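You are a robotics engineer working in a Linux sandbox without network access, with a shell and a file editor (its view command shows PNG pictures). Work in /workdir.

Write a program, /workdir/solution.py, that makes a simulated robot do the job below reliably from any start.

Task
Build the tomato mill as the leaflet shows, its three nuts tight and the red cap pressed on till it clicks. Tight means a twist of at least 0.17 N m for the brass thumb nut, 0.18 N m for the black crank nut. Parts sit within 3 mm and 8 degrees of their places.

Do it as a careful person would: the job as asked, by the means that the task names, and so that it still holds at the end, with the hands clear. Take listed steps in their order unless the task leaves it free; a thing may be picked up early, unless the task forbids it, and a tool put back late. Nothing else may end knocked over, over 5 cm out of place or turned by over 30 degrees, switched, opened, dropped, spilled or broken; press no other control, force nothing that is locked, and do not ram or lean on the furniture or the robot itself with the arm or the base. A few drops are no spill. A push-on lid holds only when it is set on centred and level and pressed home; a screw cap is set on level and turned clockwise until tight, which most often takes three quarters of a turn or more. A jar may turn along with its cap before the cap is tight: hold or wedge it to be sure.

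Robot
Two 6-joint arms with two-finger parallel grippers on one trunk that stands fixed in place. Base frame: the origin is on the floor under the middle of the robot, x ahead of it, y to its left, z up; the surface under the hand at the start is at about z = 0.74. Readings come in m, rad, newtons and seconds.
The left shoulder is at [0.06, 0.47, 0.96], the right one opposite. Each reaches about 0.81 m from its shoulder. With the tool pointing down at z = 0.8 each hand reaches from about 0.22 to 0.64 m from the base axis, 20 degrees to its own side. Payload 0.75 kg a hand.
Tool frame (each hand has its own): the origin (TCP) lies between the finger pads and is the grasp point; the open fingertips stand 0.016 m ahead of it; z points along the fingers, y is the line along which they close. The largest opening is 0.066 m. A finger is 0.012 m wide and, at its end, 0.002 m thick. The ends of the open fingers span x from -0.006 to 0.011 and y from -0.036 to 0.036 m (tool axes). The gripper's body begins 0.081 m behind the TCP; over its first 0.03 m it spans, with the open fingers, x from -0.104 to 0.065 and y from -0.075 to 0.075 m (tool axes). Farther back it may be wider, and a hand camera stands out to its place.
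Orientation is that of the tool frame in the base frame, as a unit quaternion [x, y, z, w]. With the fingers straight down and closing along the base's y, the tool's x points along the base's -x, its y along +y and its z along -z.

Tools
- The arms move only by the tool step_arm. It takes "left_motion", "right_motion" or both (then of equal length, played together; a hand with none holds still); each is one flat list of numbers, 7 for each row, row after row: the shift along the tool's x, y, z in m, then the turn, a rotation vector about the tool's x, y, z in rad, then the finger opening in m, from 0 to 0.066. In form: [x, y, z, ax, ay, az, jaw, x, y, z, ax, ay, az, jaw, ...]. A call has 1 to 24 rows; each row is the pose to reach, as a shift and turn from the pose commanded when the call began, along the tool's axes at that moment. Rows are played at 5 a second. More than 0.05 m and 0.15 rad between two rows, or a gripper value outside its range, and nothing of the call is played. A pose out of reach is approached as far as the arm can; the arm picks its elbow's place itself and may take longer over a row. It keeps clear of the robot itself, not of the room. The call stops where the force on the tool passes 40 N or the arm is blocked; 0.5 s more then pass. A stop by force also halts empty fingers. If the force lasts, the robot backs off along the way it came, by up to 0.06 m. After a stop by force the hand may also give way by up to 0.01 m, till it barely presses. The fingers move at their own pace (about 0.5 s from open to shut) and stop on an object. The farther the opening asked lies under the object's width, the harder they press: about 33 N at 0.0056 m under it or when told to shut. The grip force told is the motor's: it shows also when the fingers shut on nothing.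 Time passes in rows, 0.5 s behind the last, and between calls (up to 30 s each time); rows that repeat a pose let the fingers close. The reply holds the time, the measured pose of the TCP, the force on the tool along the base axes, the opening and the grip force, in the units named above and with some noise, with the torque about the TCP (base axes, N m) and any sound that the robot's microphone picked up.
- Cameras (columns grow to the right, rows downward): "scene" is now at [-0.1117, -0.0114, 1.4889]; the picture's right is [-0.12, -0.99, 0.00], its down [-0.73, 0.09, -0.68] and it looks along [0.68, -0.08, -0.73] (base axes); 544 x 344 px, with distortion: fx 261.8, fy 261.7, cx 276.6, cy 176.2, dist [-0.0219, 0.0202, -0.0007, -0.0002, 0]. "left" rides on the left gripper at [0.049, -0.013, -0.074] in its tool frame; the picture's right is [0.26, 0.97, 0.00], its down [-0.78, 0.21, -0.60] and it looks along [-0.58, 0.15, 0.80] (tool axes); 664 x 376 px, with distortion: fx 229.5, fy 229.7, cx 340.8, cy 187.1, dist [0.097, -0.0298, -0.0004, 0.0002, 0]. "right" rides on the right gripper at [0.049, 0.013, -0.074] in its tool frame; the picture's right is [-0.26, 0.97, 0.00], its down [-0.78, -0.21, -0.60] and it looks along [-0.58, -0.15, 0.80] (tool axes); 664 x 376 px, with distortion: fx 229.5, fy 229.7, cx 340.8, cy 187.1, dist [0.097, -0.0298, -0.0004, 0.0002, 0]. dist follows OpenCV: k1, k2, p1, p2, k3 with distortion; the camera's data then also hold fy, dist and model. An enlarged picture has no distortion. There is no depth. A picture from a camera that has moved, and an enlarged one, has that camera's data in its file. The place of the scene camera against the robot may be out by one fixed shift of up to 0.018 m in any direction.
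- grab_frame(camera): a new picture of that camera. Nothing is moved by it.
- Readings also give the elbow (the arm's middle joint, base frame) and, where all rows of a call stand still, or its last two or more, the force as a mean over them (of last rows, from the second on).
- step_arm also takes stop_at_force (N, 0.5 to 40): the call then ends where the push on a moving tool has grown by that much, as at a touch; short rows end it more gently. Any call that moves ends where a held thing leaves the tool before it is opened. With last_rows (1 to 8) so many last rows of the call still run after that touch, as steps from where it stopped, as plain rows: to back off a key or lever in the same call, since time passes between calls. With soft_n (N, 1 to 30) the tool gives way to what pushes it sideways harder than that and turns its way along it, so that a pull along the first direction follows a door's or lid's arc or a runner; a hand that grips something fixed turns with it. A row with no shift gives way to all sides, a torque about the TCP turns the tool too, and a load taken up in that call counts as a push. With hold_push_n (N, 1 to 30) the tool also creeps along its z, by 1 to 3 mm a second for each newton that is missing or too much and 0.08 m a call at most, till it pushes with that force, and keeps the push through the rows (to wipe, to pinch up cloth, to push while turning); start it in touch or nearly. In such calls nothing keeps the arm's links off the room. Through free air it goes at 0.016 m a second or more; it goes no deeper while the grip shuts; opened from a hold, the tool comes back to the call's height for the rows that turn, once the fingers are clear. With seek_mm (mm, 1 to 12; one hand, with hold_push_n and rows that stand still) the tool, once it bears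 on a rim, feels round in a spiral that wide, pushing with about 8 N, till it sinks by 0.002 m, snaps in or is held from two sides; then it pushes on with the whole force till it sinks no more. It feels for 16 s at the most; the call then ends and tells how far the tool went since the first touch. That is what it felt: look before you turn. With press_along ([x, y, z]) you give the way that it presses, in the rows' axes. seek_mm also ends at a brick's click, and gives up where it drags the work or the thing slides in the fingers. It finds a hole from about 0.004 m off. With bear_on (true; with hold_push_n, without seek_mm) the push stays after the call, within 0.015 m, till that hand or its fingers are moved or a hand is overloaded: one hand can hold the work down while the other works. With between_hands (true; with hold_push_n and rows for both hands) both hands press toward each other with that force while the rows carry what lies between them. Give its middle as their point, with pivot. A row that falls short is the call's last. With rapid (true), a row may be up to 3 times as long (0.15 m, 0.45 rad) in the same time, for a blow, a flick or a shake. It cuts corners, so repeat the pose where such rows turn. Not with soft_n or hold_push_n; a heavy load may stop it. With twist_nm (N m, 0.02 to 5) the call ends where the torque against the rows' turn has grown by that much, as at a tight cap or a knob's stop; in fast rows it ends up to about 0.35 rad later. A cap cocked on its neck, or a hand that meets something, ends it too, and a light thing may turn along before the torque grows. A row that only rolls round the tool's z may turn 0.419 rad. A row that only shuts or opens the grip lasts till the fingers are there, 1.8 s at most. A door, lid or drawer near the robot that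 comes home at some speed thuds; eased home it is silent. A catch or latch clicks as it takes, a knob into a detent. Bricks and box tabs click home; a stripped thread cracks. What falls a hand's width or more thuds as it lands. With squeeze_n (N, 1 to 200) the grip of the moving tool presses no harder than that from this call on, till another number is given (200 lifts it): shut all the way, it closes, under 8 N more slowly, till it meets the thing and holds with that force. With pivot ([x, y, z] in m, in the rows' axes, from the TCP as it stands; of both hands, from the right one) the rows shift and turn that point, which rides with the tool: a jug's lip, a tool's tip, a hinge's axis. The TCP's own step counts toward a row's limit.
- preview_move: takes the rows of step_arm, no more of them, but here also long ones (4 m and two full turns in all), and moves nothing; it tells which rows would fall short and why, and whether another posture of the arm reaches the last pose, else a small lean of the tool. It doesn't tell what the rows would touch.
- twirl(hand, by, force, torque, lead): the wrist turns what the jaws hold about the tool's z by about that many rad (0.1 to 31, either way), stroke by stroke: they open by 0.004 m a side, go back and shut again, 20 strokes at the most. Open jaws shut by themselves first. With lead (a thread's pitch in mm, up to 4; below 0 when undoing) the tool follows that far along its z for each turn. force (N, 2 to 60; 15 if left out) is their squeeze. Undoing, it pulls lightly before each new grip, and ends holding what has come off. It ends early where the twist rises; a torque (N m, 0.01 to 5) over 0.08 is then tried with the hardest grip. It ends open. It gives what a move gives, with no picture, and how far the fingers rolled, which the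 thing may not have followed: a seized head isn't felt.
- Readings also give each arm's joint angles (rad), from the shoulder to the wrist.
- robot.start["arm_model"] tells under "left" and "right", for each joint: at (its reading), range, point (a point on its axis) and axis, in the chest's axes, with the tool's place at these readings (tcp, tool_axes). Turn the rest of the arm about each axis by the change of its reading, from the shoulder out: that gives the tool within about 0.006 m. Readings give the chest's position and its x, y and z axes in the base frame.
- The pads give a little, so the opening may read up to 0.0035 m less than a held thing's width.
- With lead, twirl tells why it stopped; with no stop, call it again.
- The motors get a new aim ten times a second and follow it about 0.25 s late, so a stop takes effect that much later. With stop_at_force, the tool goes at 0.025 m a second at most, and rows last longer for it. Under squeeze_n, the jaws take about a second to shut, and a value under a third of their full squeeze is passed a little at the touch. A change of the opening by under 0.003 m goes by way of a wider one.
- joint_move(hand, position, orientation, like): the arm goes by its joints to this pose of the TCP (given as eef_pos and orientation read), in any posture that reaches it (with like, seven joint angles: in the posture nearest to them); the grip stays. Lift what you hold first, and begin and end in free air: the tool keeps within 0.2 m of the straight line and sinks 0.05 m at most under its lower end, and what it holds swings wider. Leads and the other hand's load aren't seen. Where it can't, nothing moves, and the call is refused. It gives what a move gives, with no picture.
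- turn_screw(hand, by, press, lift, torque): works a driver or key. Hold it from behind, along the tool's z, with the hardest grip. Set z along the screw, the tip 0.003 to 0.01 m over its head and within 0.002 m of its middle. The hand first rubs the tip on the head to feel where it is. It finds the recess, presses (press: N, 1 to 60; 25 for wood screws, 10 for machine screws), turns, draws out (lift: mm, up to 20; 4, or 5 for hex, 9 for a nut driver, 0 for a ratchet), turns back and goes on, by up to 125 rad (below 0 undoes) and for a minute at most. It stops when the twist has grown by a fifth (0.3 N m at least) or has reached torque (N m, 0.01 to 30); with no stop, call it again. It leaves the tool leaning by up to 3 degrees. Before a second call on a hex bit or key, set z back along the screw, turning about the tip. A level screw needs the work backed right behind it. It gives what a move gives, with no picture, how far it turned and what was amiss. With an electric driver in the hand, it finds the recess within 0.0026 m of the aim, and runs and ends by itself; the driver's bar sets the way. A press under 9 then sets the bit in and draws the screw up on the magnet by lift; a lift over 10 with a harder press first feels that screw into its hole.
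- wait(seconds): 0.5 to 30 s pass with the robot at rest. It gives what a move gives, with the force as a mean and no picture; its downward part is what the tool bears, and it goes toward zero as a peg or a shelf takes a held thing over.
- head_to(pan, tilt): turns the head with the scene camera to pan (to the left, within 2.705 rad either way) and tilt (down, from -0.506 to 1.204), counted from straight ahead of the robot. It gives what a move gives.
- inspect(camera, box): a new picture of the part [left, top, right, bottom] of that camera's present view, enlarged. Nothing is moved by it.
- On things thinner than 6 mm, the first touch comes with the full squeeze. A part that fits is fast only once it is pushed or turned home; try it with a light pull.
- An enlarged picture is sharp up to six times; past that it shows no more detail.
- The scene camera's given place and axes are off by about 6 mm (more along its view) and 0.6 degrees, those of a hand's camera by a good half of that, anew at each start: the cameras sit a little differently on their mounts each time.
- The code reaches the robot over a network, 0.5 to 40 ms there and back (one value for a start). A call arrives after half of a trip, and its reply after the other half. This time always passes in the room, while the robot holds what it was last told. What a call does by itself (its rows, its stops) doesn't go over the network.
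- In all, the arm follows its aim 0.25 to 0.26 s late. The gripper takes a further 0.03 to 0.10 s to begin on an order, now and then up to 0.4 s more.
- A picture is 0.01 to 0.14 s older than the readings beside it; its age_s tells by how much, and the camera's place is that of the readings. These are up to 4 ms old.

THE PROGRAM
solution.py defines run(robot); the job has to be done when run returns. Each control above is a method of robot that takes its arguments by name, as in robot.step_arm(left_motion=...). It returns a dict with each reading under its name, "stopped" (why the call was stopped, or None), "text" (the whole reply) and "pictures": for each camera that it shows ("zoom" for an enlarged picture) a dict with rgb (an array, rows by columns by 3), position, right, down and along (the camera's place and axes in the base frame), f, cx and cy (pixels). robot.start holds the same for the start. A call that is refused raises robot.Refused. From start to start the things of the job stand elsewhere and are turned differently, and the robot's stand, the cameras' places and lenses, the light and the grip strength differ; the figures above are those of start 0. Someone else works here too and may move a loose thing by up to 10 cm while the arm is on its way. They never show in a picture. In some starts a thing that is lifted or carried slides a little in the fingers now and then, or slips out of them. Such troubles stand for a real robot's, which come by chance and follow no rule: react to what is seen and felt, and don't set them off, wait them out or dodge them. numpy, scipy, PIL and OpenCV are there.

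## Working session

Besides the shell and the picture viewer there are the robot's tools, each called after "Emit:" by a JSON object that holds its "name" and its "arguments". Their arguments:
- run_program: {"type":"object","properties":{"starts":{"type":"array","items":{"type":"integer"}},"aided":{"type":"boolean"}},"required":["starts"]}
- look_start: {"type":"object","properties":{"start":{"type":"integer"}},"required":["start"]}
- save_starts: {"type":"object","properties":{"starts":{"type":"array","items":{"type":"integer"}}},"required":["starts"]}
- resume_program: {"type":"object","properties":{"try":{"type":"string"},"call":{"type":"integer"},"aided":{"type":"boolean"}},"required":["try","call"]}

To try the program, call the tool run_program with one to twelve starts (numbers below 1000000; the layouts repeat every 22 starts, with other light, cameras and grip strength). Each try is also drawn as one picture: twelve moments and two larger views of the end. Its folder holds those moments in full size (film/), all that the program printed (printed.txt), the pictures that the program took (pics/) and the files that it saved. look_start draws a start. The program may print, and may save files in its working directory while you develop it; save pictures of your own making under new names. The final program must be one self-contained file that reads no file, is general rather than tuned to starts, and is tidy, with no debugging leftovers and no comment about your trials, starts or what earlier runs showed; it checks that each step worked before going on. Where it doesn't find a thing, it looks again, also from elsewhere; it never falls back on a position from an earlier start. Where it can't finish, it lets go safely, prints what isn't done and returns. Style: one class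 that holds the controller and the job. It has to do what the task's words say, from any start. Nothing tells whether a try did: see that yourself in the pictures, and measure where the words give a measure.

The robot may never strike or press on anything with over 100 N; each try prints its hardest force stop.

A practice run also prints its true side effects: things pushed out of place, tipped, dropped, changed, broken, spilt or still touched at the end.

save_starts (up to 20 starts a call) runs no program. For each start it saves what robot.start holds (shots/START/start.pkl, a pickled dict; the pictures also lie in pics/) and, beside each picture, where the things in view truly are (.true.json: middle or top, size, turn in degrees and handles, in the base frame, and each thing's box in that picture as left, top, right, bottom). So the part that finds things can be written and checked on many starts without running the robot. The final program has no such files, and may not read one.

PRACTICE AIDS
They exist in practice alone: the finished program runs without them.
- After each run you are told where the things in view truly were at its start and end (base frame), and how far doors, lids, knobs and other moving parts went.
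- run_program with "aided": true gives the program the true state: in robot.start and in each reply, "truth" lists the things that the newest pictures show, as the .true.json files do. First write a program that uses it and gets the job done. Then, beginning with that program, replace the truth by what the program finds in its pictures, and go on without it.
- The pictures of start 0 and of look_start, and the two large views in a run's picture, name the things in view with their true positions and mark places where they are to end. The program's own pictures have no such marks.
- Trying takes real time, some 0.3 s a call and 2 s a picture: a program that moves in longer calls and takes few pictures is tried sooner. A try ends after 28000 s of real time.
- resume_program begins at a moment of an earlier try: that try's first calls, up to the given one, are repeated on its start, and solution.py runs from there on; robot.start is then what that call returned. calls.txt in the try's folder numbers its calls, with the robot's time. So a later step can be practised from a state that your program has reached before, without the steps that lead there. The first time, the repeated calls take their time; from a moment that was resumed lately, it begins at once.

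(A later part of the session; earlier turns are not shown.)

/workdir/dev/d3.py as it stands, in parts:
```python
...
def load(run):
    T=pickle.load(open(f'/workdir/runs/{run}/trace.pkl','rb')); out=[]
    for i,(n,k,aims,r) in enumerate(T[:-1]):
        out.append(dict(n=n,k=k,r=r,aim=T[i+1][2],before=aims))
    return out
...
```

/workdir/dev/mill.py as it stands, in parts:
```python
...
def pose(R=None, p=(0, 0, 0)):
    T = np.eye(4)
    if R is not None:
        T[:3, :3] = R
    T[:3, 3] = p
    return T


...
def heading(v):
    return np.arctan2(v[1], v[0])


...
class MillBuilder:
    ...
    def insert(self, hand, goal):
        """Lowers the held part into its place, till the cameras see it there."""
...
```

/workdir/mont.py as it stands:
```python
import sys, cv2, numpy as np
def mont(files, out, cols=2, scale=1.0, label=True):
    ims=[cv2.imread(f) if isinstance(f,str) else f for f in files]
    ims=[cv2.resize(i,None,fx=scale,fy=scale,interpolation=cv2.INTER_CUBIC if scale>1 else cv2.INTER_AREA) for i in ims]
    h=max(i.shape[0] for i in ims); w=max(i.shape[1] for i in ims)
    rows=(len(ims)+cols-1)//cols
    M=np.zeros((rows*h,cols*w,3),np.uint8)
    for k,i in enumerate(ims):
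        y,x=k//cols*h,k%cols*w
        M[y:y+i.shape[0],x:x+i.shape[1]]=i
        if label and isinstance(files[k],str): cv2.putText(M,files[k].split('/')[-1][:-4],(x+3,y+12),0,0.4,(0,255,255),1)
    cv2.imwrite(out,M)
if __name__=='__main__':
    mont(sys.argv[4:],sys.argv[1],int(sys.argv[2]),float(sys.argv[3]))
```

Emit:
{"name": "run_program", "arguments": {"starts": [23,28,34,22,38,27]}}

```text
start 23: the program ran to its end; ended at 1760 s after 1142 calls; force stops 0; side effects: none; picture: runs/028_start23/film.png
truly, at the start (base frame, m): tomato mill stand middle [0.461, -0.147, 0.819], turned -75.0 degrees; sauce bowl middle [0.4, 0.127, 0.766], turned 108.0 degrees; mill hopper middle [0.357, -0.406, 0.773], turned 8.0 degrees; sieve disc middle [0.478, 0.295, 0.75], turned 44.0 degrees; mill rotor middle [0.55, 0.116, 0.786], turned -97.0 degrees; mill bridge middle [0.306, -0.146, 0.745], turned -85.0 degrees; mill crank middle [0.561, -0.345, 0.767], turned 82.0 degrees; wooden grip middle [0.645, 0.017, 0.758], turned -61.0 degrees; brass thumb nut middle [0.654, 0.227, 0.746], turned 144.0 degrees; brass thumb nut middle [0.627, -0.136, 0.746], turned -52.0 degrees; black crank nut middle [0.64, -0.512, 0.747], turned 94.0 degrees; red grip cap middle [0.628, -0.463, 0.747], turned -169.0 degrees
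truly, at the end (base frame, m): tomato mill stand middle [0.368, -0.049, 0.819], turned -54.0 degrees; sauce bowl middle [0.371, -0.049, 0.78], turned 127.0 degrees; mill hopper middle [0.369, -0.05, 0.845], turned 127.0 degrees; sieve disc middle [0.37, -0.051, 0.825], turned -70.0 degrees; mill rotor middle [0.368, -0.05, 0.865], turned -154.0 degrees; mill bridge middle [0.368, -0.05, 0.883], turned -53.0 degrees; mill crank middle [0.35, -0.025, 0.917], turned 124.0 degrees; wooden grip middle [0.334, -0.001, 0.916], turned -143.0 degrees; brass thumb nut middle [0.313, 0.027, 0.894], turned -175.0 degrees; brass thumb nut middle [0.424, -0.124, 0.894], turned 152.0 degrees; black crank nut middle [0.367, -0.049, 0.907], turned 63.0 degrees; red grip cap middle [0.333, 0.0, 0.942], turned -105.0 degrees
Trouble: the right arm was stopped: stopped in row 9 (right hand): the held thing left the tool; the commanded pose is now the measured one
undone []

start 28: the program ran to its end; ended at 2149 s after 1436 calls; force stops 0; side effects: none; picture: runs/028_start28/film.png
truly, at the start (base frame, m): tomato mill stand middle [0.531, -0.205, 0.819], turned -10.0 degrees; sauce bowl middle [0.389, 0.027, 0.766], turned -121.0 degrees; mill hopper middle [0.309, -0.441, 0.773], turned 120.0 degrees; sieve disc middle [0.562, 0.267, 0.75], turned 164.0 degrees; mill rotor middle [0.558, 0.055, 0.786], turned -119.0 degrees; mill bridge middle [0.253, -0.093, 0.745], turned -99.0 degrees; mill crank middle [0.608, -0.461, 0.767], turned -50.0 degrees; wooden grip middle [0.354, -0.134, 0.758], turned 93.0 degrees; brass thumb nut middle [0.346, 0.187, 0.746], turned 58.0 degrees; brass thumb nut middle [0.343, -0.259, 0.746], turned 44.0 degrees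; black crank nut middle [0.526, -0.593, 0.747], turned -32.0 degrees; red grip cap middle [0.541, -0.032, 0.747], turned -177.0 degrees
truly, at the end (base frame, m): tomato mill stand middle [0.373, -0.079, 0.819], turned -27.0 degrees; sauce bowl middle [0.374, -0.079, 0.78], turned -95.0 degrees; mill hopper middle [0.372, -0.079, 0.845], turned -18.0 degrees; sieve disc middle [0.373, -0.079, 0.825], turned 133.0 degrees; mill rotor middle [0.373, -0.079, 0.865], turned -128.0 degrees; mill bridge middle [0.374, -0.08, 0.883], turned 152.0 degrees; mill crank middle [0.348, -0.065, 0.918], turned 151.0 degrees; wooden grip middle [0.322, -0.051, 0.917], turned -79.0 degrees; brass thumb nut middle [0.29, -0.036, 0.894], turned 130.0 degrees; brass thumb nut middle [0.457, -0.123, 0.894], turned 170.0 degrees; black crank nut middle [0.373, -0.079, 0.907], turned 32.0 degrees; red grip cap middle [0.322, -0.051, 0.943], turned -78.0 degrees
Trouble: the bowl does not sit in its place
Trouble: the grip is not where it was
Trouble: the grip is not where it was
Trouble: the grip is not where it was
Trouble: the grip is not where it was
Trouble: the crank does not come to lie along the bridge
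Trouble: the crank does not come to lie along the bridge
Trouble: the crank does not come to lie along the bridge
Trouble('the crank does not come to lie along the bridge')
undone ['last turn of the crank']

start 34: the program ran to its end; ended at 758 s after 544 calls; force stops 0; side effects: none; picture: runs/028_start34/film.png
truly, at the start (base frame, m): tomato mill stand middle [0.418, -0.058, 0.819], turned -84.0 degrees; sauce bowl middle [0.281, 0.147, 0.766], turned 175.0 degrees; mill hopper middle [0.38, -0.505, 0.773], turned -14.0 degrees; sieve disc middle [0.369, 0.3, 0.75], turned 88.0 degrees; mill rotor middle [0.488, 0.248, 0.786], turned -171.0 degrees; mill bridge middle [0.239, -0.054, 0.745], turned -97.0 degrees; mill crank middle [0.478, -0.264, 0.767], turned -170.0 degrees; wooden grip middle [0.579, -0.21, 0.758], turned 156.0 degrees; brass thumb nut middle [0.275, 0.309, 0.746], turned 119.0 degrees; brass thumb nut middle [0.538, -0.092, 0.746], turned 76.0 degrees; black crank nut middle [0.301, -0.145, 0.747], turned -113.0 degrees; red grip cap middle [0.491, -0.321, 0.747], turned -158.0 degrees; tomato mill leaflet middle [0.75, -0.042, 0.873], turned -85.0 degrees
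truly, at the end (base frame, m): 
Trouble: the right arm was stopped: stopped in row 8 (right hand): the held thing left the tool; the commanded pose is now the measured one
Trouble: the second brass nut is not where it was
Trouble: there is no way to bring the bridge to the mill
Trouble: there is no way to bring the bridge to the mill
Trouble: there is no way to bring the bridge to the mill
Trouble: there is no way to bring the bridge to the mill
Trouble: there is no way to bring the bridge to the mill
Trouble: there is no way to bring the bridge to the mill
Trouble('there is no way to bring the bridge to the mill')
undone ['bridge', 'first brass nut', 'second brass nut', 'crank', 'black nut', 'grip', 'cap', 'last turn of the crank']

start 22: the program ran to its end; ended at 1984 s after 1282 calls; force stops 0; side effects: none; picture: runs/028_start22/film.png
truly, at the start (base frame, m): tomato mill stand middle [0.459, -0.091, 0.819], turned -96.0 degrees; sauce bowl middle [0.392, 0.136, 0.766], turned -88.0 degrees; mill hopper middle [0.367, -0.386, 0.773], turned -83.0 degrees; sieve disc middle [0.417, 0.336, 0.75], turned 123.0 degrees; mill rotor middle [0.618, 0.056, 0.786], turned -159.0 degrees; mill bridge middle [0.332, -0.085, 0.745], turned -96.0 degrees; mill crank middle [0.628, -0.112, 0.767], turned -90.0 degrees; wooden grip middle [0.267, -0.139, 0.758], turned -94.0 degrees; brass thumb nut middle [0.287, 0.172, 0.746], turned 144.0 degrees; brass thumb nut middle [0.612, -0.241, 0.746], turned -87.0 degrees; black crank nut middle [0.619, -0.397, 0.747], turned 97.0 degrees
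truly, at the end (base frame, m): tomato mill stand middle [0.389, -0.058, 0.819], turned -60.0 degrees; sauce bowl middle [0.39, -0.059, 0.78], turned -99.0 degrees; mill hopper middle [0.39, -0.059, 0.845], turned 120.0 degrees; sieve disc middle [0.39, -0.06, 0.825], turned -175.0 degrees; mill rotor middle [0.389, -0.059, 0.865], turned 107.0 degrees; mill bridge middle [0.39, -0.059, 0.883], turned -60.0 degrees; mill crank middle [0.375, -0.032, 0.917], turned 117.0 degrees; wooden grip middle [0.361, -0.006, 0.916], turned -136.0 degrees; brass thumb nut middle [0.342, 0.023, 0.894], turned -97.0 degrees; brass thumb nut middle [0.436, -0.139, 0.894], turned 64.0 degrees; black crank nut middle [0.388, -0.058, 0.907], turned -23.0 degrees; red grip cap middle [0.361, -0.005, 0.942], turned 139.0 degrees
Trouble: the bowl does not go into its place
undone []

start 38: the program ran to its end; ended at 1344 s after 853 calls; force stops 0; side effects: none; picture: runs/028_start38/film.png
truly, at the start (base frame, m): tomato mill stand middle [0.392, 0.029, 0.819], turned -88.0 degrees; sauce bowl middle [0.284, 0.292, 0.766], turned 91.0 degrees; mill hopper middle [0.302, -0.27, 0.773], turned -86.0 degrees; sieve disc middle [0.49, 0.418, 0.75], turned 92.0 degrees; mill rotor middle [0.488, 0.26, 0.786], turned -59.0 degrees; mill bridge middle [0.239, 0.102, 0.745], turned -100.0 degrees; mill crank middle [0.475, -0.398, 0.767], turned -100.0 degrees; wooden grip middle [0.5, -0.119, 0.758], turned -24.0 degrees; brass thumb nut middle [0.344, 0.385, 0.746], turned -74.0 degrees; brass thumb nut middle [0.586, 0.102, 0.746], turned 120.0 degrees; black crank nut middle [0.558, -0.046, 0.747], turned -135.0 degrees; red grip cap middle [0.43,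 -0.205, 0.747], turned 107.0 degrees; tomato mill leaflet middle [0.726, 0.024, 0.873], turned -91.0 degrees
truly, at the end (base frame, m): tomato mill stand middle [0.314, 0.044, 0.819], turned -133.0 degrees; sauce bowl middle [0.315, 0.043, 0.78], turned 0.0 degrees; mill hopper middle [0.315, 0.044, 0.845], turned -132.0 degrees; sieve disc middle [0.315, 0.044, 0.825], turned 41.0 degrees; mill rotor middle [0.315, 0.045, 0.865], turned -43.0 degrees; mill bridge middle [0.315, 0.044, 0.883], turned -132.0 degrees; mill crank middle [0.294, 0.024, 0.917], turned -133.0 degrees; wooden grip middle [0.5, -0.119, 0.758], turned -24.0 degrees; brass thumb nut middle [0.378, 0.113, 0.894], turned 21.0 degrees; brass thumb nut middle [0.251, -0.026, 0.894], turned 147.0 degrees; black crank nut middle [0.252, 0.175, 0.747], turned -106.0 degrees; red grip cap middle [0.43, -0.205, 0.747], turned 107.0 degrees
Trouble: the crank does not sit in its place
Trouble: the crank is not between the fingers
Trouble: the crank is not between the fingers
Trouble: there is no way to bring the crank to the mill
Trouble: there is no way to bring the crank to the mill
Trouble: there is no way to bring the crank to the mill
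Trouble: there is no way to bring the crank to the mill
Trouble('there is no way to bring the crank to the mill')
undone ['crank', 'black nut', 'grip', 'cap', 'last turn of the crank']

start 27: the program ran to its end; ended at 1621 s after 1072 calls; force stops 0; side effects: none; picture: runs/028_start27/film.png
truly, at the start (base frame, m): tomato mill stand middle [0.468, 0.038, 0.819], turned 89.0 degrees; sauce bowl middle [0.381, 0.278, 0.766], turned 117.0 degrees; mill hopper middle [0.348, -0.214, 0.773], turned 85.0 degrees; sieve disc middle [0.476, 0.492, 0.75], turned 41.0 degrees; mill rotor middle [0.563, 0.303, 0.786], turned -8.0 degrees; mill bridge middle [0.312, 0.017, 0.745], turned -63.0 degrees; mill crank middle [0.489, -0.335, 0.767], turned 36.0 degrees; wooden grip middle [0.571, -0.173, 0.758], turned 29.0 degrees; brass thumb nut middle [0.369, 0.44, 0.746], turned 53.0 degrees; brass thumb nut middle [0.68, -0.264, 0.746], turned -131.0 degrees; black crank nut middle [0.513, -0.163, 0.747], turned 114.0 degrees; red grip cap middle [0.599, -0.062, 0.747], turned -156.0 degrees
truly, at the end (base frame, m): tomato mill stand middle [0.327, 0.017, 0.819], turned 128.0 degrees; sauce bowl middle [0.328, 0.016, 0.78], turned 93.0 degrees; mill hopper middle [0.327, 0.018, 0.845], turned 128.0 degrees; sieve disc middle [0.326, 0.018, 0.825], turned -17.0 degrees; mill rotor middle [0.326, 0.018, 0.865], turned -64.0 degrees; mill bridge middle [0.326, 0.018, 0.883], turned 129.0 degrees; mill crank middle [0.344, -0.007, 0.918], turned -54.0 degrees; wooden grip middle [0.361, -0.031, 0.916], turned 55.0 degrees; brass thumb nut middle [0.269, 0.091, 0.894], turned 105.0 degrees; brass thumb nut middle [0.385, -0.057, 0.894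], turned -10.0 degrees; black crank nut middle [0.327, 0.017, 0.907], turned 48.0 degrees; red grip cap middle [0.361, -0.031, 0.942], turned -139.0 degrees
Trouble: the second brass nut does not sit in its place
undone []
```

```bash
cd /workdir; for s in 23 28 34 22 38 27; do echo == $s; W=200 ./lg 028_start$s | grep "TROUBLE\|SYNC\|END\|!\|NOT SITS" | head -30; done
```

```text
== 23
624  ! stopped in row 6 (left hand): the torque grew by the amount asked; the commanded pose is now the measured one []
650  ! stopped in row 9 (right hand): the held thing left the tool; the commanded pose is now the measured one []
650  TROUBLE Trouble the right arm was stopped: stopped in row 9 (right hand): the held thing left the tool; the commanded pose is now the measured one
745  ! stopped in row 4 (right hand): the torque grew by the amount asked; the commanded pose is now the measured one []
925  ! stopped in row 18 (right hand): the torque grew by the amount asked; the commanded pose is now the measured one []
1114  ! heard: snap ['heard']
1142  END cpu 300
== 28
355  NOT SITS bowl off [ 0.5 -3.9 1. ] tilt 1.0 yaw -30.2
355  TROUBLE Trouble the bowl does not sit in its place
850  ! stopped in row 4 (left hand): the torque grew by the amount asked; the commanded pose is now the measured one []
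953  ! stopped in row 5 (right hand): the torque grew by the amount asked; the commanded pose is now the measured one []
1083  SYNC refused
1112  ! stopped in row 8 (right hand): the torque grew by the amount asked; the commanded pose is now the measured one []
1261  ! heard: snap ['heard']
1290  TROUBLE Astray the grip is not where it was
1324  TROUBLE Astray the grip is not where it was
1358  TROUBLE Astray the grip is not where it was
1392  TROUBLE Astray the grip is not where it was
1425  TROUBLE Trouble the crank does not come to lie along the bridge
1428  TROUBLE Trouble the crank does not come to lie along the bridge
1431  TROUBLE Trouble the crank does not come to lie along the bridge
1436  END cpu 340
== 34
82  ! stopped in row 8 (right hand): the held thing left the tool; the commanded pose is now the measured one []
82  TROUBLE Trouble the right arm was stopped: stopped in row 8 (right hand): the held thing left the tool; the commanded pose is now the measured one
474  TROUBLE Astray the second brass nut is not where it was
524  TROUBLE Trouble there is no way to bring the bridge to the mill
527  TROUBLE Trouble there is no way to bring the bridge to the mill
530  TROUBLE Trouble there is no way to bring the bridge to the mill
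533  TROUBLE Trouble there is no way to bring the bridge to the mill
536  TROUBLE Trouble there is no way to bring the bridge to the mill
539  TROUBLE Trouble there is no way to bring the bridge to the mill
544  END cpu 97
== 22
337  TROUBLE Trouble the bowl does not go into its place
795  ! stopped in row 7 (left hand): the torque grew by the amount asked; the commanded pose is now the measured one []
888  ! stopped in row 4 (right hand): the torque grew by the amount asked; the commanded pose is now the measured one []
1084  ! stopped in row 4 (right hand): the torque grew by the amount asked; the commanded pose is now the measured one []
1255  ! heard: snap ['heard']
1282  END cpu 345
== 38
592  ! stopped in row 5 (left hand): the torque grew by the amount asked; the commanded pose is now the measured one []
690  ! stopped in row 6 (left hand): the torque grew by the amount asked; the commanded pose is now the measured one []
769  NOT SITS crank off [-1.6 1.2 12.3] tilt 4.4 yaw 1.3
769  TROUBLE Trouble the crank does not sit in its place
789  TROUBLE Astray the crank is not between the fingers
821  TROUBLE Astray the crank is not between the fingers
838  TROUBLE Trouble there is no way to bring the crank to the mill
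841  TROUBLE Trouble there is no way to bring the crank to the mill
844  TROUBLE Trouble there is no way to bring the crank to the mill
847  TROUBLE Trouble there is no way to bring the crank to the mill
853  END cpu 247
== 27
597  ! stopped in row 4 (right hand): the torque grew by the amount asked; the commanded pose is now the measured one []
693  ! stopped in row 5 (left hand): the torque grew by the amount asked; the commanded pose is now the measured one []
707  NOT SITS second brass nut off [-0.5 3.5 0.5] tilt 0.9 yaw 17.7
707  TROUBLE Trouble the second brass nut does not sit in its place
724  ! stopped in row 3 (left hand): the torque grew by the amount asked; the commanded pose is now the measured one []
894  ! stopped in row 9 (left hand): the torque grew by the amount asked; the commanded pose is now the measured one []
1056  ! heard: snap ['heard']
1072  END cpu 285
```

View /workdir/runs/028_start28/film.png

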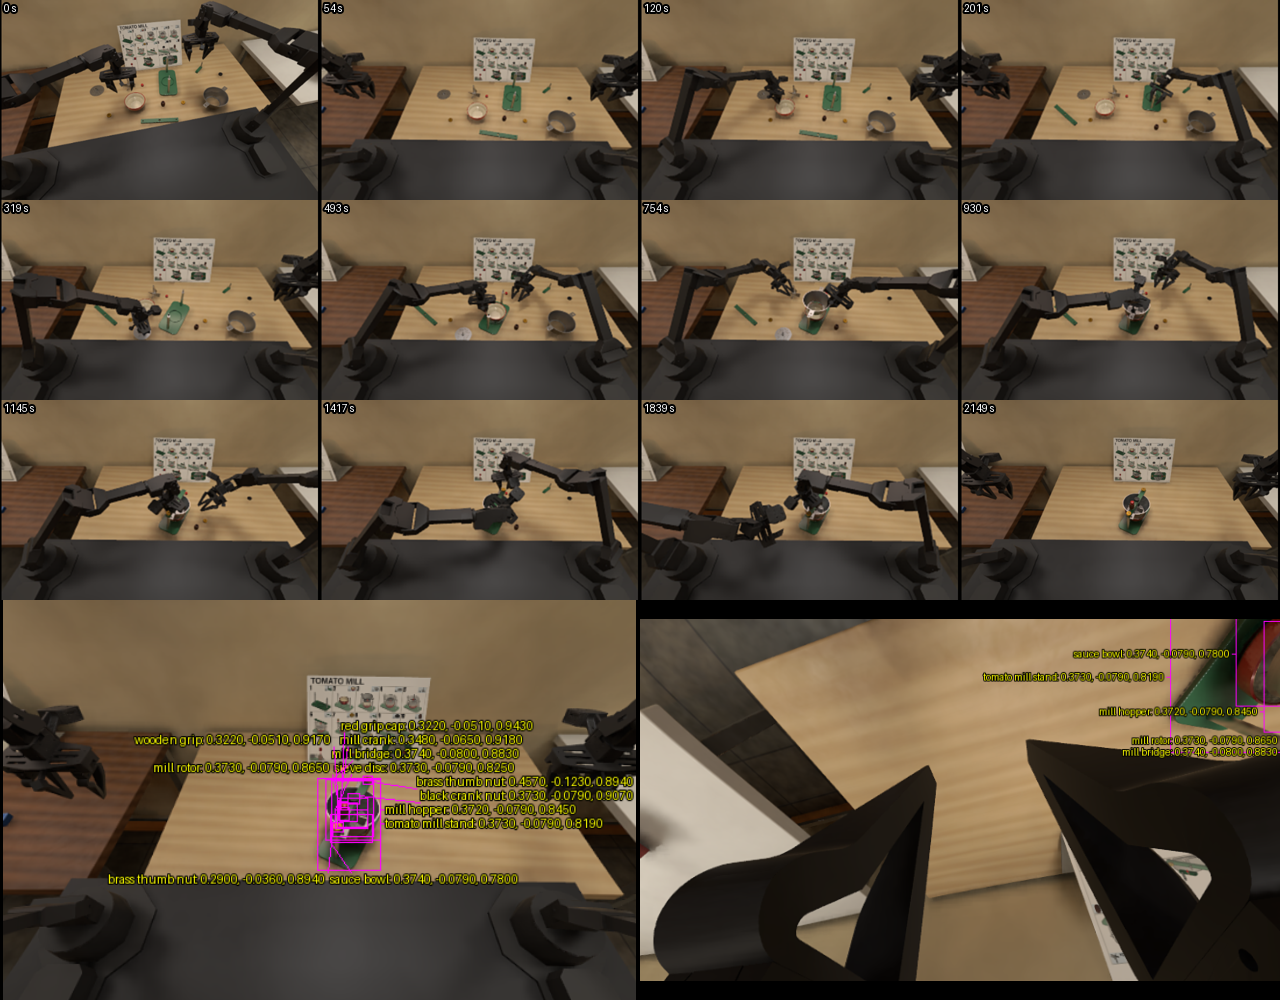

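```bash
cd /workdir; W=700 ./lg 028_start28 | awk '/mount hopper/{f=1} /mount sieve/{f=0} f' | tail -45; ls runs/028_start28/film | tail -5
```

```text
430  settle 0 [ 0.2 -0.1 0.3 -0. -0.1 -0. ]
433  see r hopper*1 0.83/242 4.7 -6.3 -1.3 0.8 -1.2 4
433  -> T(0.2 right G(tilt 0.00))
433  approach right [0. 0. 0.]
441  see l stand 0.90/318 ; bowl 0.96/243 0.1 -2 0.2 -0.2 0.1 0
442  see r hopper*0 0.80/244 ; stand 0.95/60 ; bowl 0.99/123
443  see l NO stand 0.88/232 -0.6 1.9 -1.5 0.3 0.2 -0.1; bowl 0.93/214 -1 -0 -1.8 0.1 0.2 -0.1; hopper*0 0.97/68 -0.4 -0.8 -1.4 0.1 0 0.1
443  seen off [ 0.2 -1.1 55.4] tilt 0.9 yaw 0.7 F [0.8 0.4 0. ] w 3.0
443  -> .
443  insert right .
445  see r hopper*0 0.80/241 ; stand 1.00/51 ; bowl 0.99/120 -0.1 0.4 -0.9 0.1 -0.1 -0
446  see l stand 0.90/272 ; bowl 0.96/187 0 -0.9 0.8 -0 0.1 -0; hopper*0 0.89/266 -0.4 -1.9 0.5 0.3 -0.1 0
446  seen off [-0.8 -0.7 30.1] tilt 0.0 yaw 0.1 F [-0.6 -0.1 -1. ] w 3.0
446  settle 0 [-0.8 -0.6 0.3 -0. 0. 0.1]
467  sink off [-1.6 0.1 25.5] tilt 0.3 yaw 0.4 F [-1. 0. -0.1] w 3.0 :: -1.1,-0.6,25.1|-0 -0.5,0.4,25.9|-1 v0.8,-0.6,25.2|-0 1.0,0.5,25.3|0 -0.2,-0.4,24.0|-1 v-0.2,-0.5,23.8|-1 v0.2,-0.4,22.9|-0 v1.0,0.2,23.0|0 1.0,0.2,23.0|1 v1.2,0.6,22.9|1 v1.2,0.5,22.5|2 v1.1,0.4,22.2|2 v1.2,0.6,21.5|3 v0.7,0.5,20.2|4 W1.1,1.5,20.0|3 v1.2,1.5,20.0|4 v1.2,1.5,20.0|4 W1.5,3.4,19.2|4 W0.8,2.7,18.9|5 :: off [ 0.8 2.7 18.9] tilt 0.4 yaw 0.2 F [0. 0. 5.1] w 3.0
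468  see r hopper*1 0.84/237 -0.3 1.4 4.7 3.5 -2 0.8; stand 1.00/50 ; bowl 0.96/114
469  see l stand 0.87/278 -0.1 1.2 -0.1 0 -0 0.4; bowl 0.96/168 ; hopper*0 0.83/272 -0.5 -1.4 -0.1 0.2 -0.3 0.3
469  seen off [ 1.9 6.2 23.9] tilt 3.8 yaw 1.4 F [0. 0. 5.1] w 3.0
473  see r hopper*1 0.76/249 -0.7 -1 -4.1 -3.3 2.1 -0.1; stand 1.00/49 ; bowl 0.98/103
474  see l stand 0.89/272 -0 1.1 -0.1 -0 -0 0.2; bowl 0.95/176 ; hopper*0 0.79/288
474  seen off [-2.9 -3. 24.3] tilt 3.9 yaw -0.2 F [-1.3 -2.2 -1.6] w 2.9
476  settle 2 [-0.2 -0.1 0. -0.1 0.1 0.1]
496  sink off [ 1.3 -0.9 30. ] tilt 0.4 yaw 0.2 F [ 0.7 -0.2 -1.7] w 2.9 :: v-0.1,0.3,30.3|-1 v-0.6,-1.2,27.7|-2 v-0.6,0.2,27.3|-1 v-1.4,-1.4,24.5|-1 -0.8,-0.3,25.1|-1 v0.1,-0.7,24.4|-1 v-0.3,0.2,23.7|-0 -0.4,-0.7,23.1|-1 v-0.4,-0.8,23.2|1 v-0.1,-0.4,23.1|1 0.0,-0.4,23.1|1 0.0,-0.4,22.9|1 0.0,-0.4,22.9|1 v0.6,-0.0,23.1|-0 v-0.2,0.2,22.2|2 W0.8,0.9,21.8|3 W1.6,0.8,21.6|3 W1.5,0.2,21.2|3 :: off [ 1.5 0.2 21.2] tilt 0.7 yaw 0.0 F [-0.6 -0.4 2.9] w 2.7
497  see r hopper*1 0.86/250 -0.2 0.8 2 1.7 -1 0.1; stand 1.00/51 ; bowl 0.98/113
498  see l stand 0.91/273 ; bowl 0.96/169 ; hopper*0 0.83/284 -0.2 -1.1 0.1 0 -0.3 -1.3
498  seen off [ 2.1 1.7 23.4] tilt 1.3 yaw -1.1 F [-0.6 -0.4 2.9] w 2.7
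502  see r hopper*1 0.79/245 -0.4 -0.5 -2 -1.8 1.2 -0.1; stand 1.00/52 ; bowl 0.99/117
503  see l stand 0.91/278 ; bowl 0.96/183 ; hopper*0 0.86/271 -0.2 -1.2 -0.2 0.2 -0.3 0.2
503  seen off [-0.3 -0.6 28.8] tilt 1.7 yaw 0.0 F [ 1.6 3.5 -3.8] w 2.7
504  settle 1 [ 0.4 -0.7 -0.3 -0.3 -0.1 -0.2]
527  sink off [-0.3 -0.4 29.7] tilt 0.2 yaw -0.2 F [ 0. 0.3 -2.5] w 2.7 :: v-1.2,0.3,29.9|-2 v0.5,-0.4,29.8|-1 v0.9,-0.1,30.1|-1 v-0.2,-0.3,29.2|-0 v0.2,-0.5,28.3|-0 v-0.3,-0.5,27.1|-1 v-0.9,-0.6,24.5|-1 -0.1,0.3,25.0|-2 v-0.2,-1.0,23.5|-1 v-0.4,-1.0,23.0|1 -0.4,-0.9,23.0|-0 -0.4,-0.9,23.0|-0 -0.3,-0.7,23.0|-0 -0.3,-0.7,23.0|0 v-0.8,-0.2,22.8|0 v0.1,0.7,22.4|2 W1.2,0.2,22.1|1 v1.1,0.0,21.9|2 W0.6,0.5,21.2|2 W2.8,0.1,22.4|1 v1.3,0.9,22.1|3 :: off [ 1.3 0.9 22.1] tilt 0.4 yaw 0.3 F [1.8 0.9 2.7] w 2.5
528  see r hopper*1 0.84/245 0.3 0.3 1.1 1.3 -0.5 -0.1; stand 1.00/50 ; bowl 0.98/116
529  see l stand 0.90/277 0.4 0.9 0.2 -0 -0.1 0.3; bowl 0.95/169 ; hopper*0 0.87/285 -0 -0.8 0.1 0.1 -0.2 -1.6
529  seen off [ 2.1 1.9 23.4] tilt 1.1 yaw -1.3 F [1.8 0.9 2.7] w 2.5
533  see r hopper*1 0.78/243 -0.4 -0.3 -1.3 -1.4 0.9 -0.1; stand 1.00/48 ; bowl 0.98/116
534  see l stand 0.89/288 0.2 0.8 0.1 -0 -0 0.2; bowl 0.96/183 ; hopper*0 0.86/268
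534  seen off [-1.3 -1.9 27.8] tilt 1.7 yaw 0.7 F [ 0.8 1.1 -3.4] w 2.3
535  settle 1 [-0.1 0.3 0.2 0.1 0.1 0.2]
565  sink off [-0.2 -0.2 29.1] tilt 0.1 yaw 0.0 F [ 1.2 1. -1.8] w 2.5 :: v0.6,0.8,30.2|-2 v-0.9,0.7,29.4|-0 v0.5,0.1,29.7|-2 v-0.1,-0.1,29.2|1 v-0.4,0.1,28.2|-1 v-0.6,-0.9,26.9|-2 v-0.4,-0.9,25.4|0 -0.5,0.3,26.1|-1 v-0.9,0.2,24.3|-0 v-0.0,-1.7,23.4|0 -0.6,0.0,23.7|-1 v-0.9,0.8,23.5|-1 0.1,0.4,23.4|0 0.3,0.2,23.1|-0 0.4,0.1,23.1|0 v0.2,0.1,23.0|1 v0.3,0.2,22.7|2 W1.6,0.7,22.6|2 W1.6,0.8,22.4|2 W-1.8,-1.1,18.9|-1 v-1.6,-0.7,18.7|1 v-1.1,-0.8,16.1|1 v-1.3,-0.7,13.4|1 W-2.2,-1.0,9.4|-1 v-0.6,-1.3,8.0|-1 v-0.6,-1.4,6.0|0 v-0.2,-0.9,3.9|-0 v-0.7,-1.0,0.6|2 :: off [-0.7 -1. 0.6] tilt 1.0 yaw 0.5 F [-2.1 -1.4 2.5] w 2.3
566  see r hopper*1 0.84/244 -1.3 1 0.2 1.1 0.1 0.9; stand 1.00/47 ; bowl 0.90/60
567  see l stand 0.85/288 0.2 0.8 0.5 0.1 -0 0.3; bowl 0.93/149 ; hopper*0 0.82/321 -0.2 -1.2 0.4 0 0.1 3.9
567  seen off [-2.4 0.3 1.2] tilt 0.5 yaw 5.2 F [-2.1 -1.4 2.5] w 2.3
572  see l stand 0.90/293 0.3 1.2 0.6 0.1 -0 0.1; bowl 0.93/151 ; hopper 0.86/333 -1.3 -0.4 0.3 -0.4 0 1.3; hopper*0 0.86/331
573  see r stand 0.94/62 ; bowl 0.92/52 ; hopper 0.90/211 ; hopper*0 0.90/211
573  SITS hopper off [-1.2 0.1 0.4] tilt 0.3 yaw 6.7
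07_930s.png
08_1145s.png
09_1417s.png
10_1839s.png
11_2149s.png
```

```bash
cd /workdir/runs/028_start28; ls ov | awk '$1>"0440" && $1<"0580"' | tr '\n' ' '; cd ../..; python mont.py v/a.jpg 2 0.8 runs/028_start28/ov/0446_left.jpg runs/028_start28/ov/0445_right.jpg runs/028_start28/ov/0469_left.jpg runs/028_start28/ov/0468_right.jpg runs/028_start28/ov/0567_left.jpg runs/028_start28/ov/0566_right.jpg
```

```text
0441_left.jpg 0442_right.jpg 0443_left.jpg 0445_right.jpg 0446_left.jpg 0468_right.jpg 0469_left.jpg 0473_right.jpg 0474_left.jpg 0497_right.jpg 0498_left.jpg 0502_right.jpg 0503_left.jpg 0528_right.jpg 0529_left.jpg 0533_right.jpg 0534_left.jpg 0566_right.jpg 0567_left.jpg 0572_left.jpg 0573_right.jpg 0579_right.jpg 
```

View /workdir/v/a.jpg

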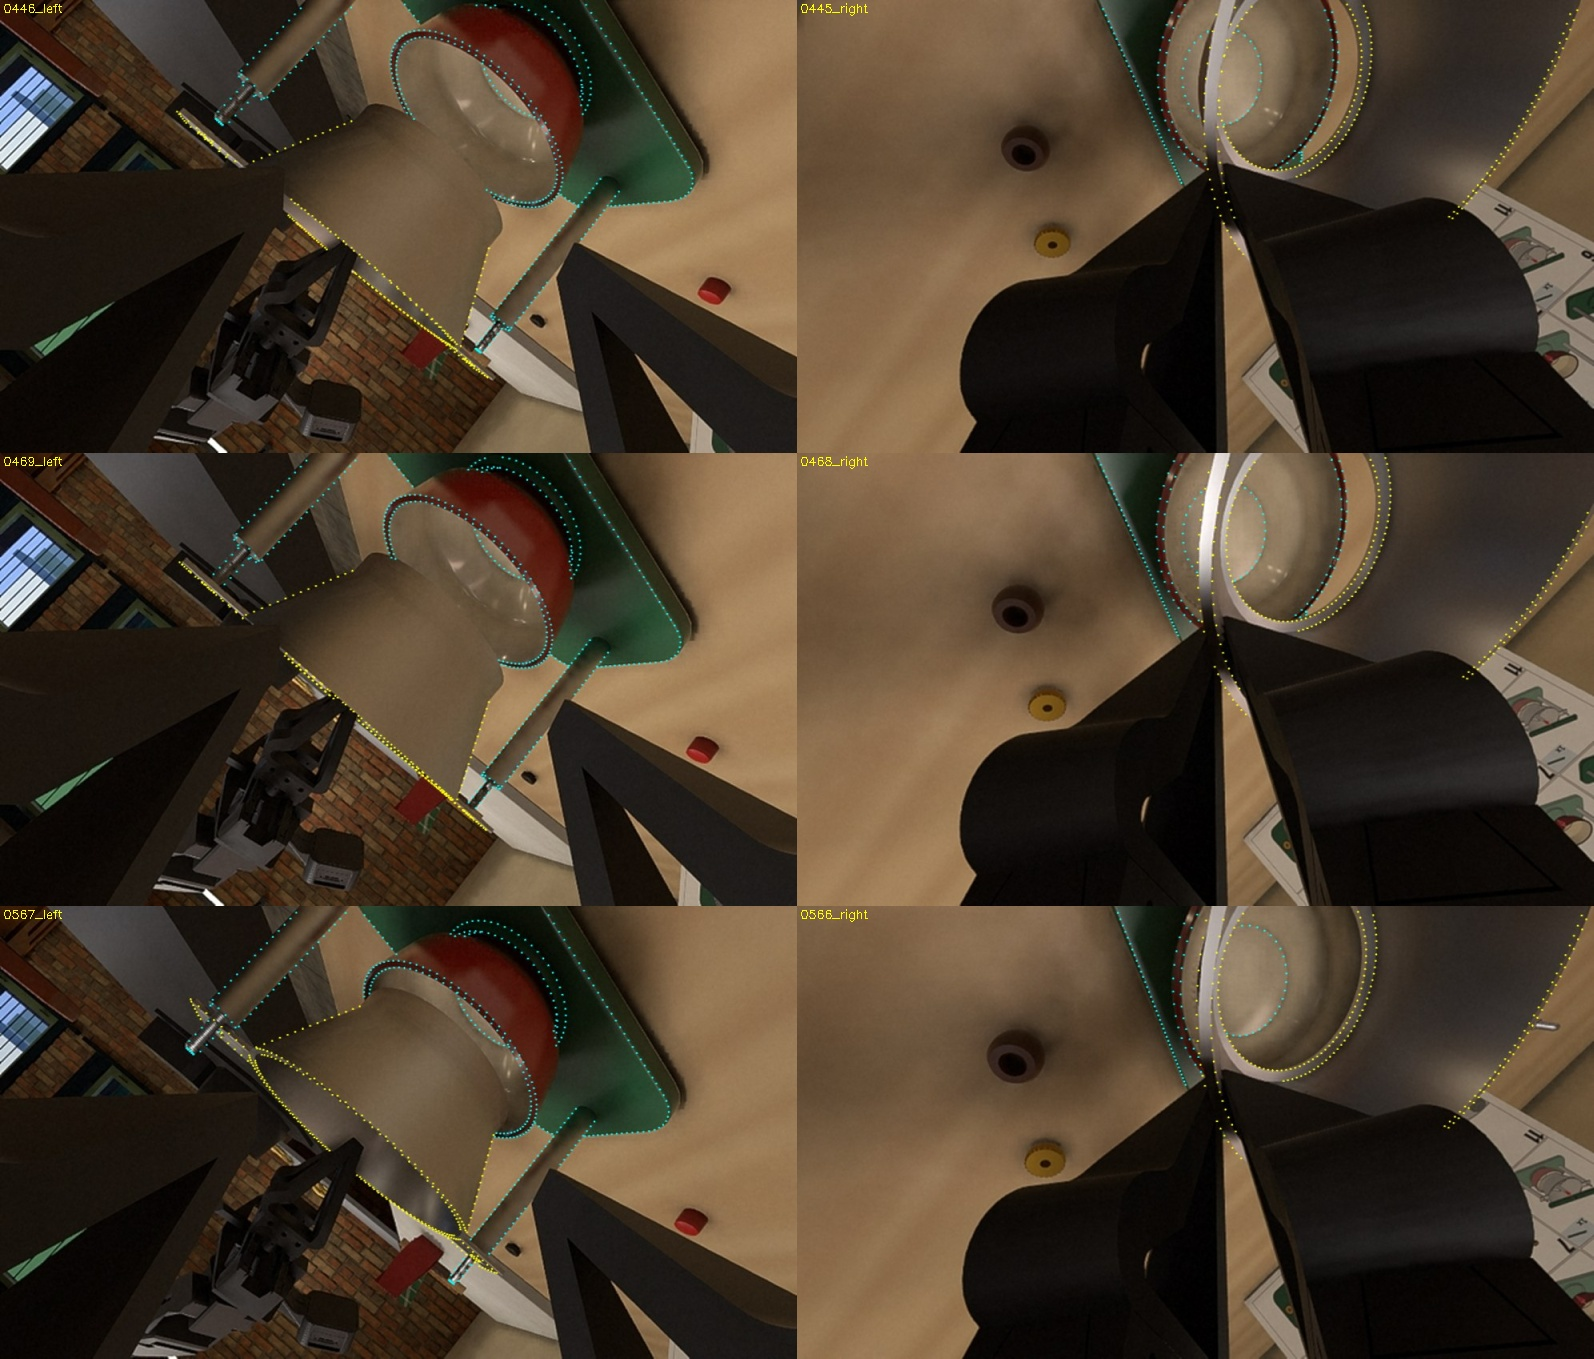

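```bash
cd /workdir; W=300 ./lg 028_start28 415 441;  ls runs/028_start28/ov | awk '$1>"0418" && $1<"0443"' | tr '\n' ' '; for s in 23 34 22 38 27; do W=200 ./lg 028_start$s | grep -A12 "pick hopper" | grep "hopper\*[01] " | tail -1;  W=200 ./lg 028_start$s | awk '/mount hopper/{f=1} /mount sieve/{f=0} f' | grep -c " sink "; done
```

```text
418  see l stand 0.89/386 ; bowl 0.88/275 0.6 1.8 0.5 -0.3 -0.2 0; bowl*0 0.87/276 0.1 1.4 0.3 -0 -0 -0
419  see r stand 0.99/152 0.1 -0.2 -0.9 0.1 0.1 0.3; bowl 0.90/203 -0.3 -0.1 1 0.3 0.1 0; bowl*0 0.90/203
419  SITS bowl off [0.6 0.4 0.2] tilt 0.1 yaw -39.4
419  mount hopper
419  fetch hopper
419  pick hopper right G(tilt 0.00)
425  see r hopper*0 0.93/219
427  see r stand 1.00/28 -0.7 -1.6 -0.4 -0.1 0 0.1; hopper 0.91/216 ; brass 0.85/20 -0.3 1.6 -1.4 -0 -0 -0; grip 1.00/38 -1.4 2.3 -1.4 0 0 0
429  see r hopper 0.90/234
429  settle 1 [ 0. 0.3 -0.4 -0.2 0. -0. ]
430  settle 0 [ 0.2 -0.1 0.3 -0. -0.1 -0. ]
433  see r hopper*1 0.83/242 4.7 -6.3 -1.3 0.8 -1.2 4
433  -> T(0.2 right G(tilt 0.00))
433  approach right [0. 0. 0.]
441  see l stand 0.90/318 ; bowl 0.96/243 0.1 -2 0.2 -0.2 0.1 0
0418_left.jpg 0419_right.jpg 0425_right.jpg 0426_right.jpg 0428_right.jpg 0433_right.jpg 0441_left.jpg 0442_right.jpg 305  see l stand 0.91/250 ; bowl 0.96/227 ; hopper*0 0.95/58 -0.5 -1.7 0.5 0 0 -0
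2
244  see l stand 0.99/135 0.6 1 -0.2 -0 0 0.3; bowl 0.97/183 -0.7 -1.1 -0.6 -0.1 0.1 -0; hopper*0 0.97/92 -1.2 -2 -0.8 0.1 0.2 -1.9
2
433  see l stand 0.85/240 -0.2 1.2 -0.6 -0.1 -0.1 0.2; bowl 0.94/199 ; hopper*0 0.96/103 0.4 -1.4 -0.3 -0.1 0.4 -0.2
1
266  see l stand 0.93/125 ; bowl 0.99/136 ; hopper*1 0.98/126 -1.1 -2 0.2 0.4 -0.3 1
2
301  see l stand 0.87/255 ; bowl 0.93/209 ; hopper*0 0.97/70 -0.5 -1.3 0.7 -0 0.1 0
1
```

```bash
cd /workdir; python mont.py v/a.jpg 2 0.7 runs/028_start28/ov/0425_right.jpg runs/028_start28/ov/0426_right.jpg runs/028_start28/ov/0428_right.jpg runs/028_start28/ov/0433_right.jpg; for s in 23 34 22 38 27; do W=200 ./lg 028_start$s | grep -A12 "pick hopper" | grep "hopper\*[01] " | head -2 | tail -1; done; python - <<'E'
import sys; sys.path.insert(0,'/workdir/dev')
from wrap import *
for s in (23,28,34,22,38,27):
    d,extra=pickle.load(open(glob.glob('/workdir/runs/028_start%d/ck_*_survey.pkl'%s)[0],'rb'))
    print(s,np.degrees(heading(d['parts']['hopper'].pose[:3,0])).round(1))
E
```

```text
295  see r hopper*0 0.82/291 -1.2 0.4 -1.9 1.2 -0.4 -0.3
243  see r hopper*0 0.77/303 ; stand 0.96/48 ; bowl 0.99/130
423  see r hopper*1 0.80/264 -0 6.9 -0.9 -0.5 -1 -3.3
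256  see r hopper*0 0.88/219 1.3 -3.2 -1.7 0.5 -1.8 0.8
292  see r hopper*1 0.68/313 -1.1 -5.6 0.2 0.9 -0.2 -2.9
23 3.4
28 119.0
34 165.8
22 97.6
38 93.6
27 84.7
```

View /workdir/v/a.jpg

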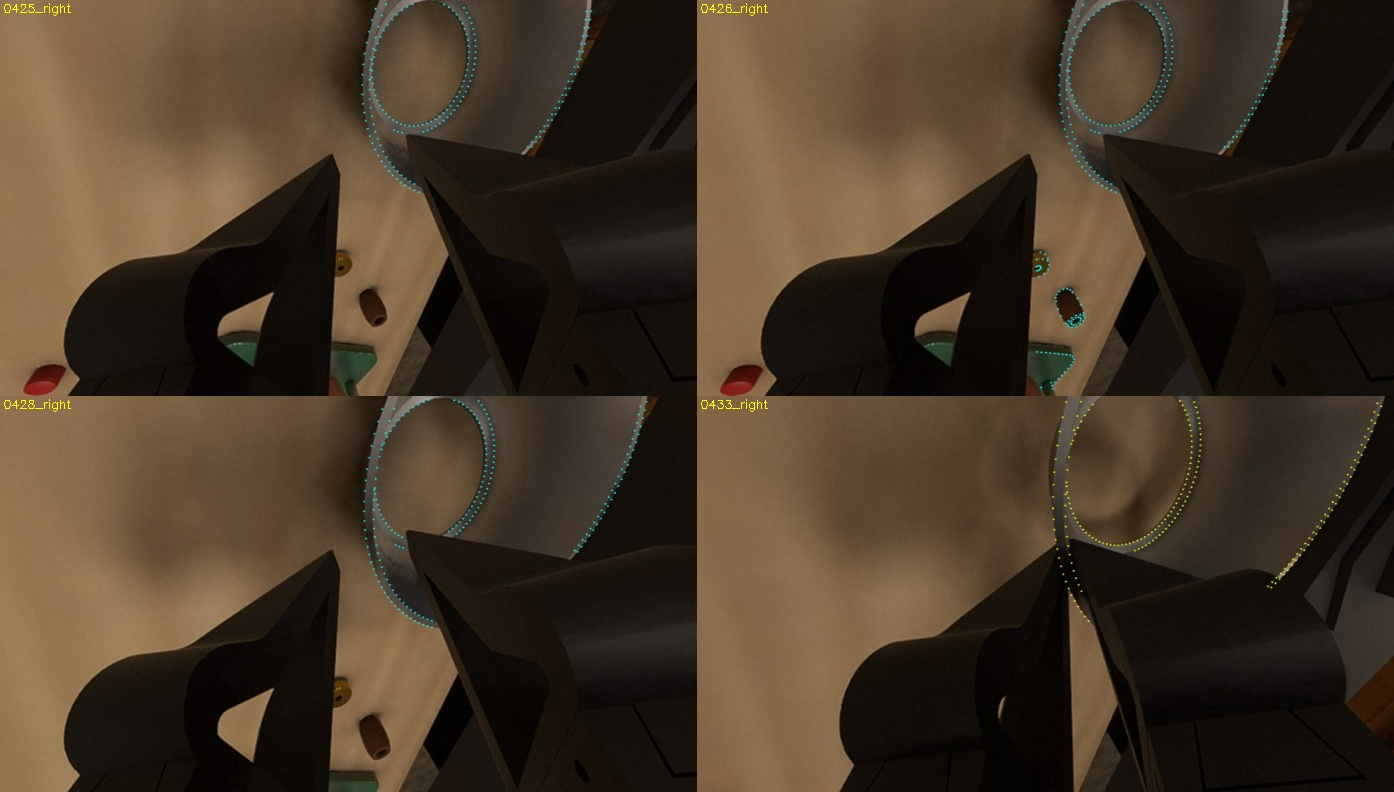

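```bash
cd /workdir; W=420 ./lg 028_start28 325 358; echo; W=520 ./lg 028_start22 268 338 | grep -v "settle"
```

```text
328  settle 5 [-0.2 0.1 0.4 -0.1 0. -0. ]
347  sink off [-1.3 0.5 12.3] tilt 0.3 yaw -30.1 F [-3.6 5. -0.2] w 4.0 :: v0.4,0.9,11.8|-1 v0.3,-0.7,12.0|-1 v-0.7,0.4,9.9|-1 v-0.0,0.7,9.1|-1 v0.1,-0.7,7.7|-1 -0.4,-0.3,7.3|-1 v-0.2,0.4,5.6|-2 v-0.7,-0.2,5.7|-1 0.9,1.9,4.7|-0 0.6,0.5,5.1|-2 0.6,0.5,5.1|-1 0.7,0.5,4.9|-0 v0.1,0.3,4.1|-2 v-0.5,1.2,2.0|-0 v-0.5,0.5,1.7|1 v0.2,-1.0,1.8|1 v0.3,-1.2,1.8|7 :: off [ 0.3 -1.2 1.8] tilt 0.3 yaw -30.1 F [ 0.2 -0.5 6.7] w 4.0
348  see l bowl*0 0.89/196 ; stand 1.00/66
349  see r stand 0.73/601 0.7 -0.9 0.2 -0.3 -0.2 -0; bowl*1 0.86/255 1.4 -3.7 -0 0.5 1 -0.2
349  seen off [-0.4 -1.3 0.9] tilt 0.8 yaw -30.5 F [ 0.2 -0.5 6.7] w 4.0
354  see l stand 0.88/147 -0.1 -0.2 -0.4 -0 0.1 0.8; bowl 0.90/242 0.9 -0.6 0.9 -0 0.2 0; bowl*0 0.90/242
355  see r stand 0.77/593 ; bowl 0.80/271 -0.9 1.4 0.2 -0.2 -0.3 0; bowl*1 0.84/282 1.9 -6.6 0.4 0.8 0.6 0.2
355  NOT SITS bowl off [ 0.5 -3.9 1. ] tilt 1.0 yaw -30.2
355  TROUBLE Trouble the bowl does not sit in its place
355  back_off left
358  back_off right

274  sink off [ 0.4 0.3 12.2] tilt 0.6 yaw -29.6 F [ 3.9 -10.7 -3.7] w 3.6 :: v-0.7,0.1,12.2|-4 v0.3,-1.0,11.8|-3 v-0.1,1.3,12.1|-4 v-0.2,-0.0,13.2|-3 v0.3,0.1,13.4|-2 v0.2,0.6,13.3|-3 v1.2,-1.5,15.1|-2 W0.7,0.6,12.8|-0 W1.8,-1.1,11.5|-2 v0.2,-1.7,10.9|-1 v0.5,-0.4,11.4|-1 W2.0,-2.1,13.5|-3 W-0.9,1.9,10.1|-3 W1.1,-0.4,10.5|-1 W1.0,-1.4,10.5|-2 W1.2,-1.0,10.7|-2 :: off [ 1.2 -1. 10.7] tilt 0.6 yaw -30.4 F [ 2.6 -5.1 -1.8] w 3.6
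275  see l bowl*0 0.83/216 ; stand 0.73/334
276  see r stand 0.75/503 -0.6 1.1 -0.1 0.2 -0 0.1; bowl*0 0.92/181 -0.1 0.7 -1.5 -0.2 0.6 -0.1
276  seen off [ 2. -2. 9.7] tilt 0.7 yaw -31.3 F [ 2.6 -5.1 -1.8] w 3.6
280  see l bowl*0 0.84/219 ; stand 0.70/283
281  see r stand 0.76/519 -0.5 1 0 0.2 -0.1 0; bowl*0 0.93/156
281  seen off [ 0.2 1. 12.3] tilt 0.0 yaw -30.0 F [ 5. -10.1 -4.4] w 3.6
303  sink off [ 0.3 -0.9 12.7] tilt 0.4 yaw -30.1 F [-0.5 3.3 -1.2] w 3.6 :: v0.1,0.3,11.6|-2 v-0.5,-0.0,11.3|-1 v-0.5,-0.6,10.5|-1 v-0.7,0.3,10.4|-1 v-0.1,0.5,10.0|-1 v0.2,0.1,9.5|-0 v-0.1,2.0,6.0|-1 -0.2,-1.7,5.6|-1 -0.3,0.3,5.1|-2 v-0.3,0.5,4.3|-2 v-0.1,0.8,4.2|-1 v-0.0,0.8,3.4|-0 v0.0,0.5,3.1|0 v-0.4,0.2,3.1|-0 v-0.5,0.2,2.6|3 W-0.4,0.8,2.7|1 v-0.3,0.7,2.7|3 W-0.1,0.6,2.7|3 W0.1,0.8,2.8|4 :: off [0.1 0.8 2.8] tilt 1.1 yaw -30.3 F [-0.4 -0.6 4.5] w 3.6
304  see l bowl*0 0.80/222 0 0.2 0.7 -0.1 -0.9 0; stand 0.81/139 0.2 -0.9 -0 -0.1 0 -0.2
305  see r stand 0.77/490 -0.3 1.3 -0.1 0.1 -0.1 0.1; bowl*0 0.89/179 -0.5 0.8 -0.4 -0.3 0.2 -0
305  seen off [0.3 1.4 3.2] tilt 1.5 yaw -30.2 F [-0.4 -0.6 4.5] w 3.6
309  see l bowl*0 0.82/218 ; stand 0.69/274
310  see r stand 0.80/524 -0.6 0.9 -0 0.1 -0.1 0; bowl*1 0.95/152 -1.9 -2.2 1.1 -0.7 0.9 -1.6
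310  seen off [-2.3 -3. 13.8] tilt 0.9 yaw -31.6 F [-0.6 0.7 -4.9] w 3.6
333  sink off [-1. -0. 9.] tilt 0.3 yaw -30.1 F [-1.2 -1. -2.8] w 3.6 :: v0.5,-0.9,12.4|-1 v-0.2,0.4,11.5|-2 v0.1,-1.1,11.4|-1 v-0.2,2.2,10.1|-1 v-1.1,0.1,7.4|-1 -1.3,0.6,7.4|-2 0.6,0.1,7.8|-1 v-0.4,-0.0,6.6|-2 v-0.4,-0.7,6.5|-1 -0.4,-0.4,6.4|-2 v-0.8,-0.1,5.8|-0 -0.8,-1.0,5.6|-0 -1.1,-0.1,4.7|-1 v-1.2,-0.2,4.7|0 v-1.1,-0.3,4.7|0 v-1.3,-0.4,4.3|0 W-1.1,-0.6,4.3|5 W-0.8,-0.4,4.8|0 W-0.5,-1.6,4.8|5 :: off [-0.5 -1.6 4.8] tilt 2.1 yaw -29.9 F [-1.5 -5.1 4.9] w 3.6
334  see l bowl*1 0.83/223 1.2 3.4 -1 0.5 -1 1.8; stand 0.83/116 0.2 -1 -0.2 -0.1 0.1 -0.3
335  see r stand 0.81/498 -0.4 1.3 -0 0.2 -0.1 0.3; bowl*0 0.92/176
335  seen off [1. 2.6 3.8] tilt 3.0 yaw -28.1 F [-1.5 -5.1 4.9] w 3.6
337  TROUBLE Trouble the bowl does not go into its place
337  back_off right
```

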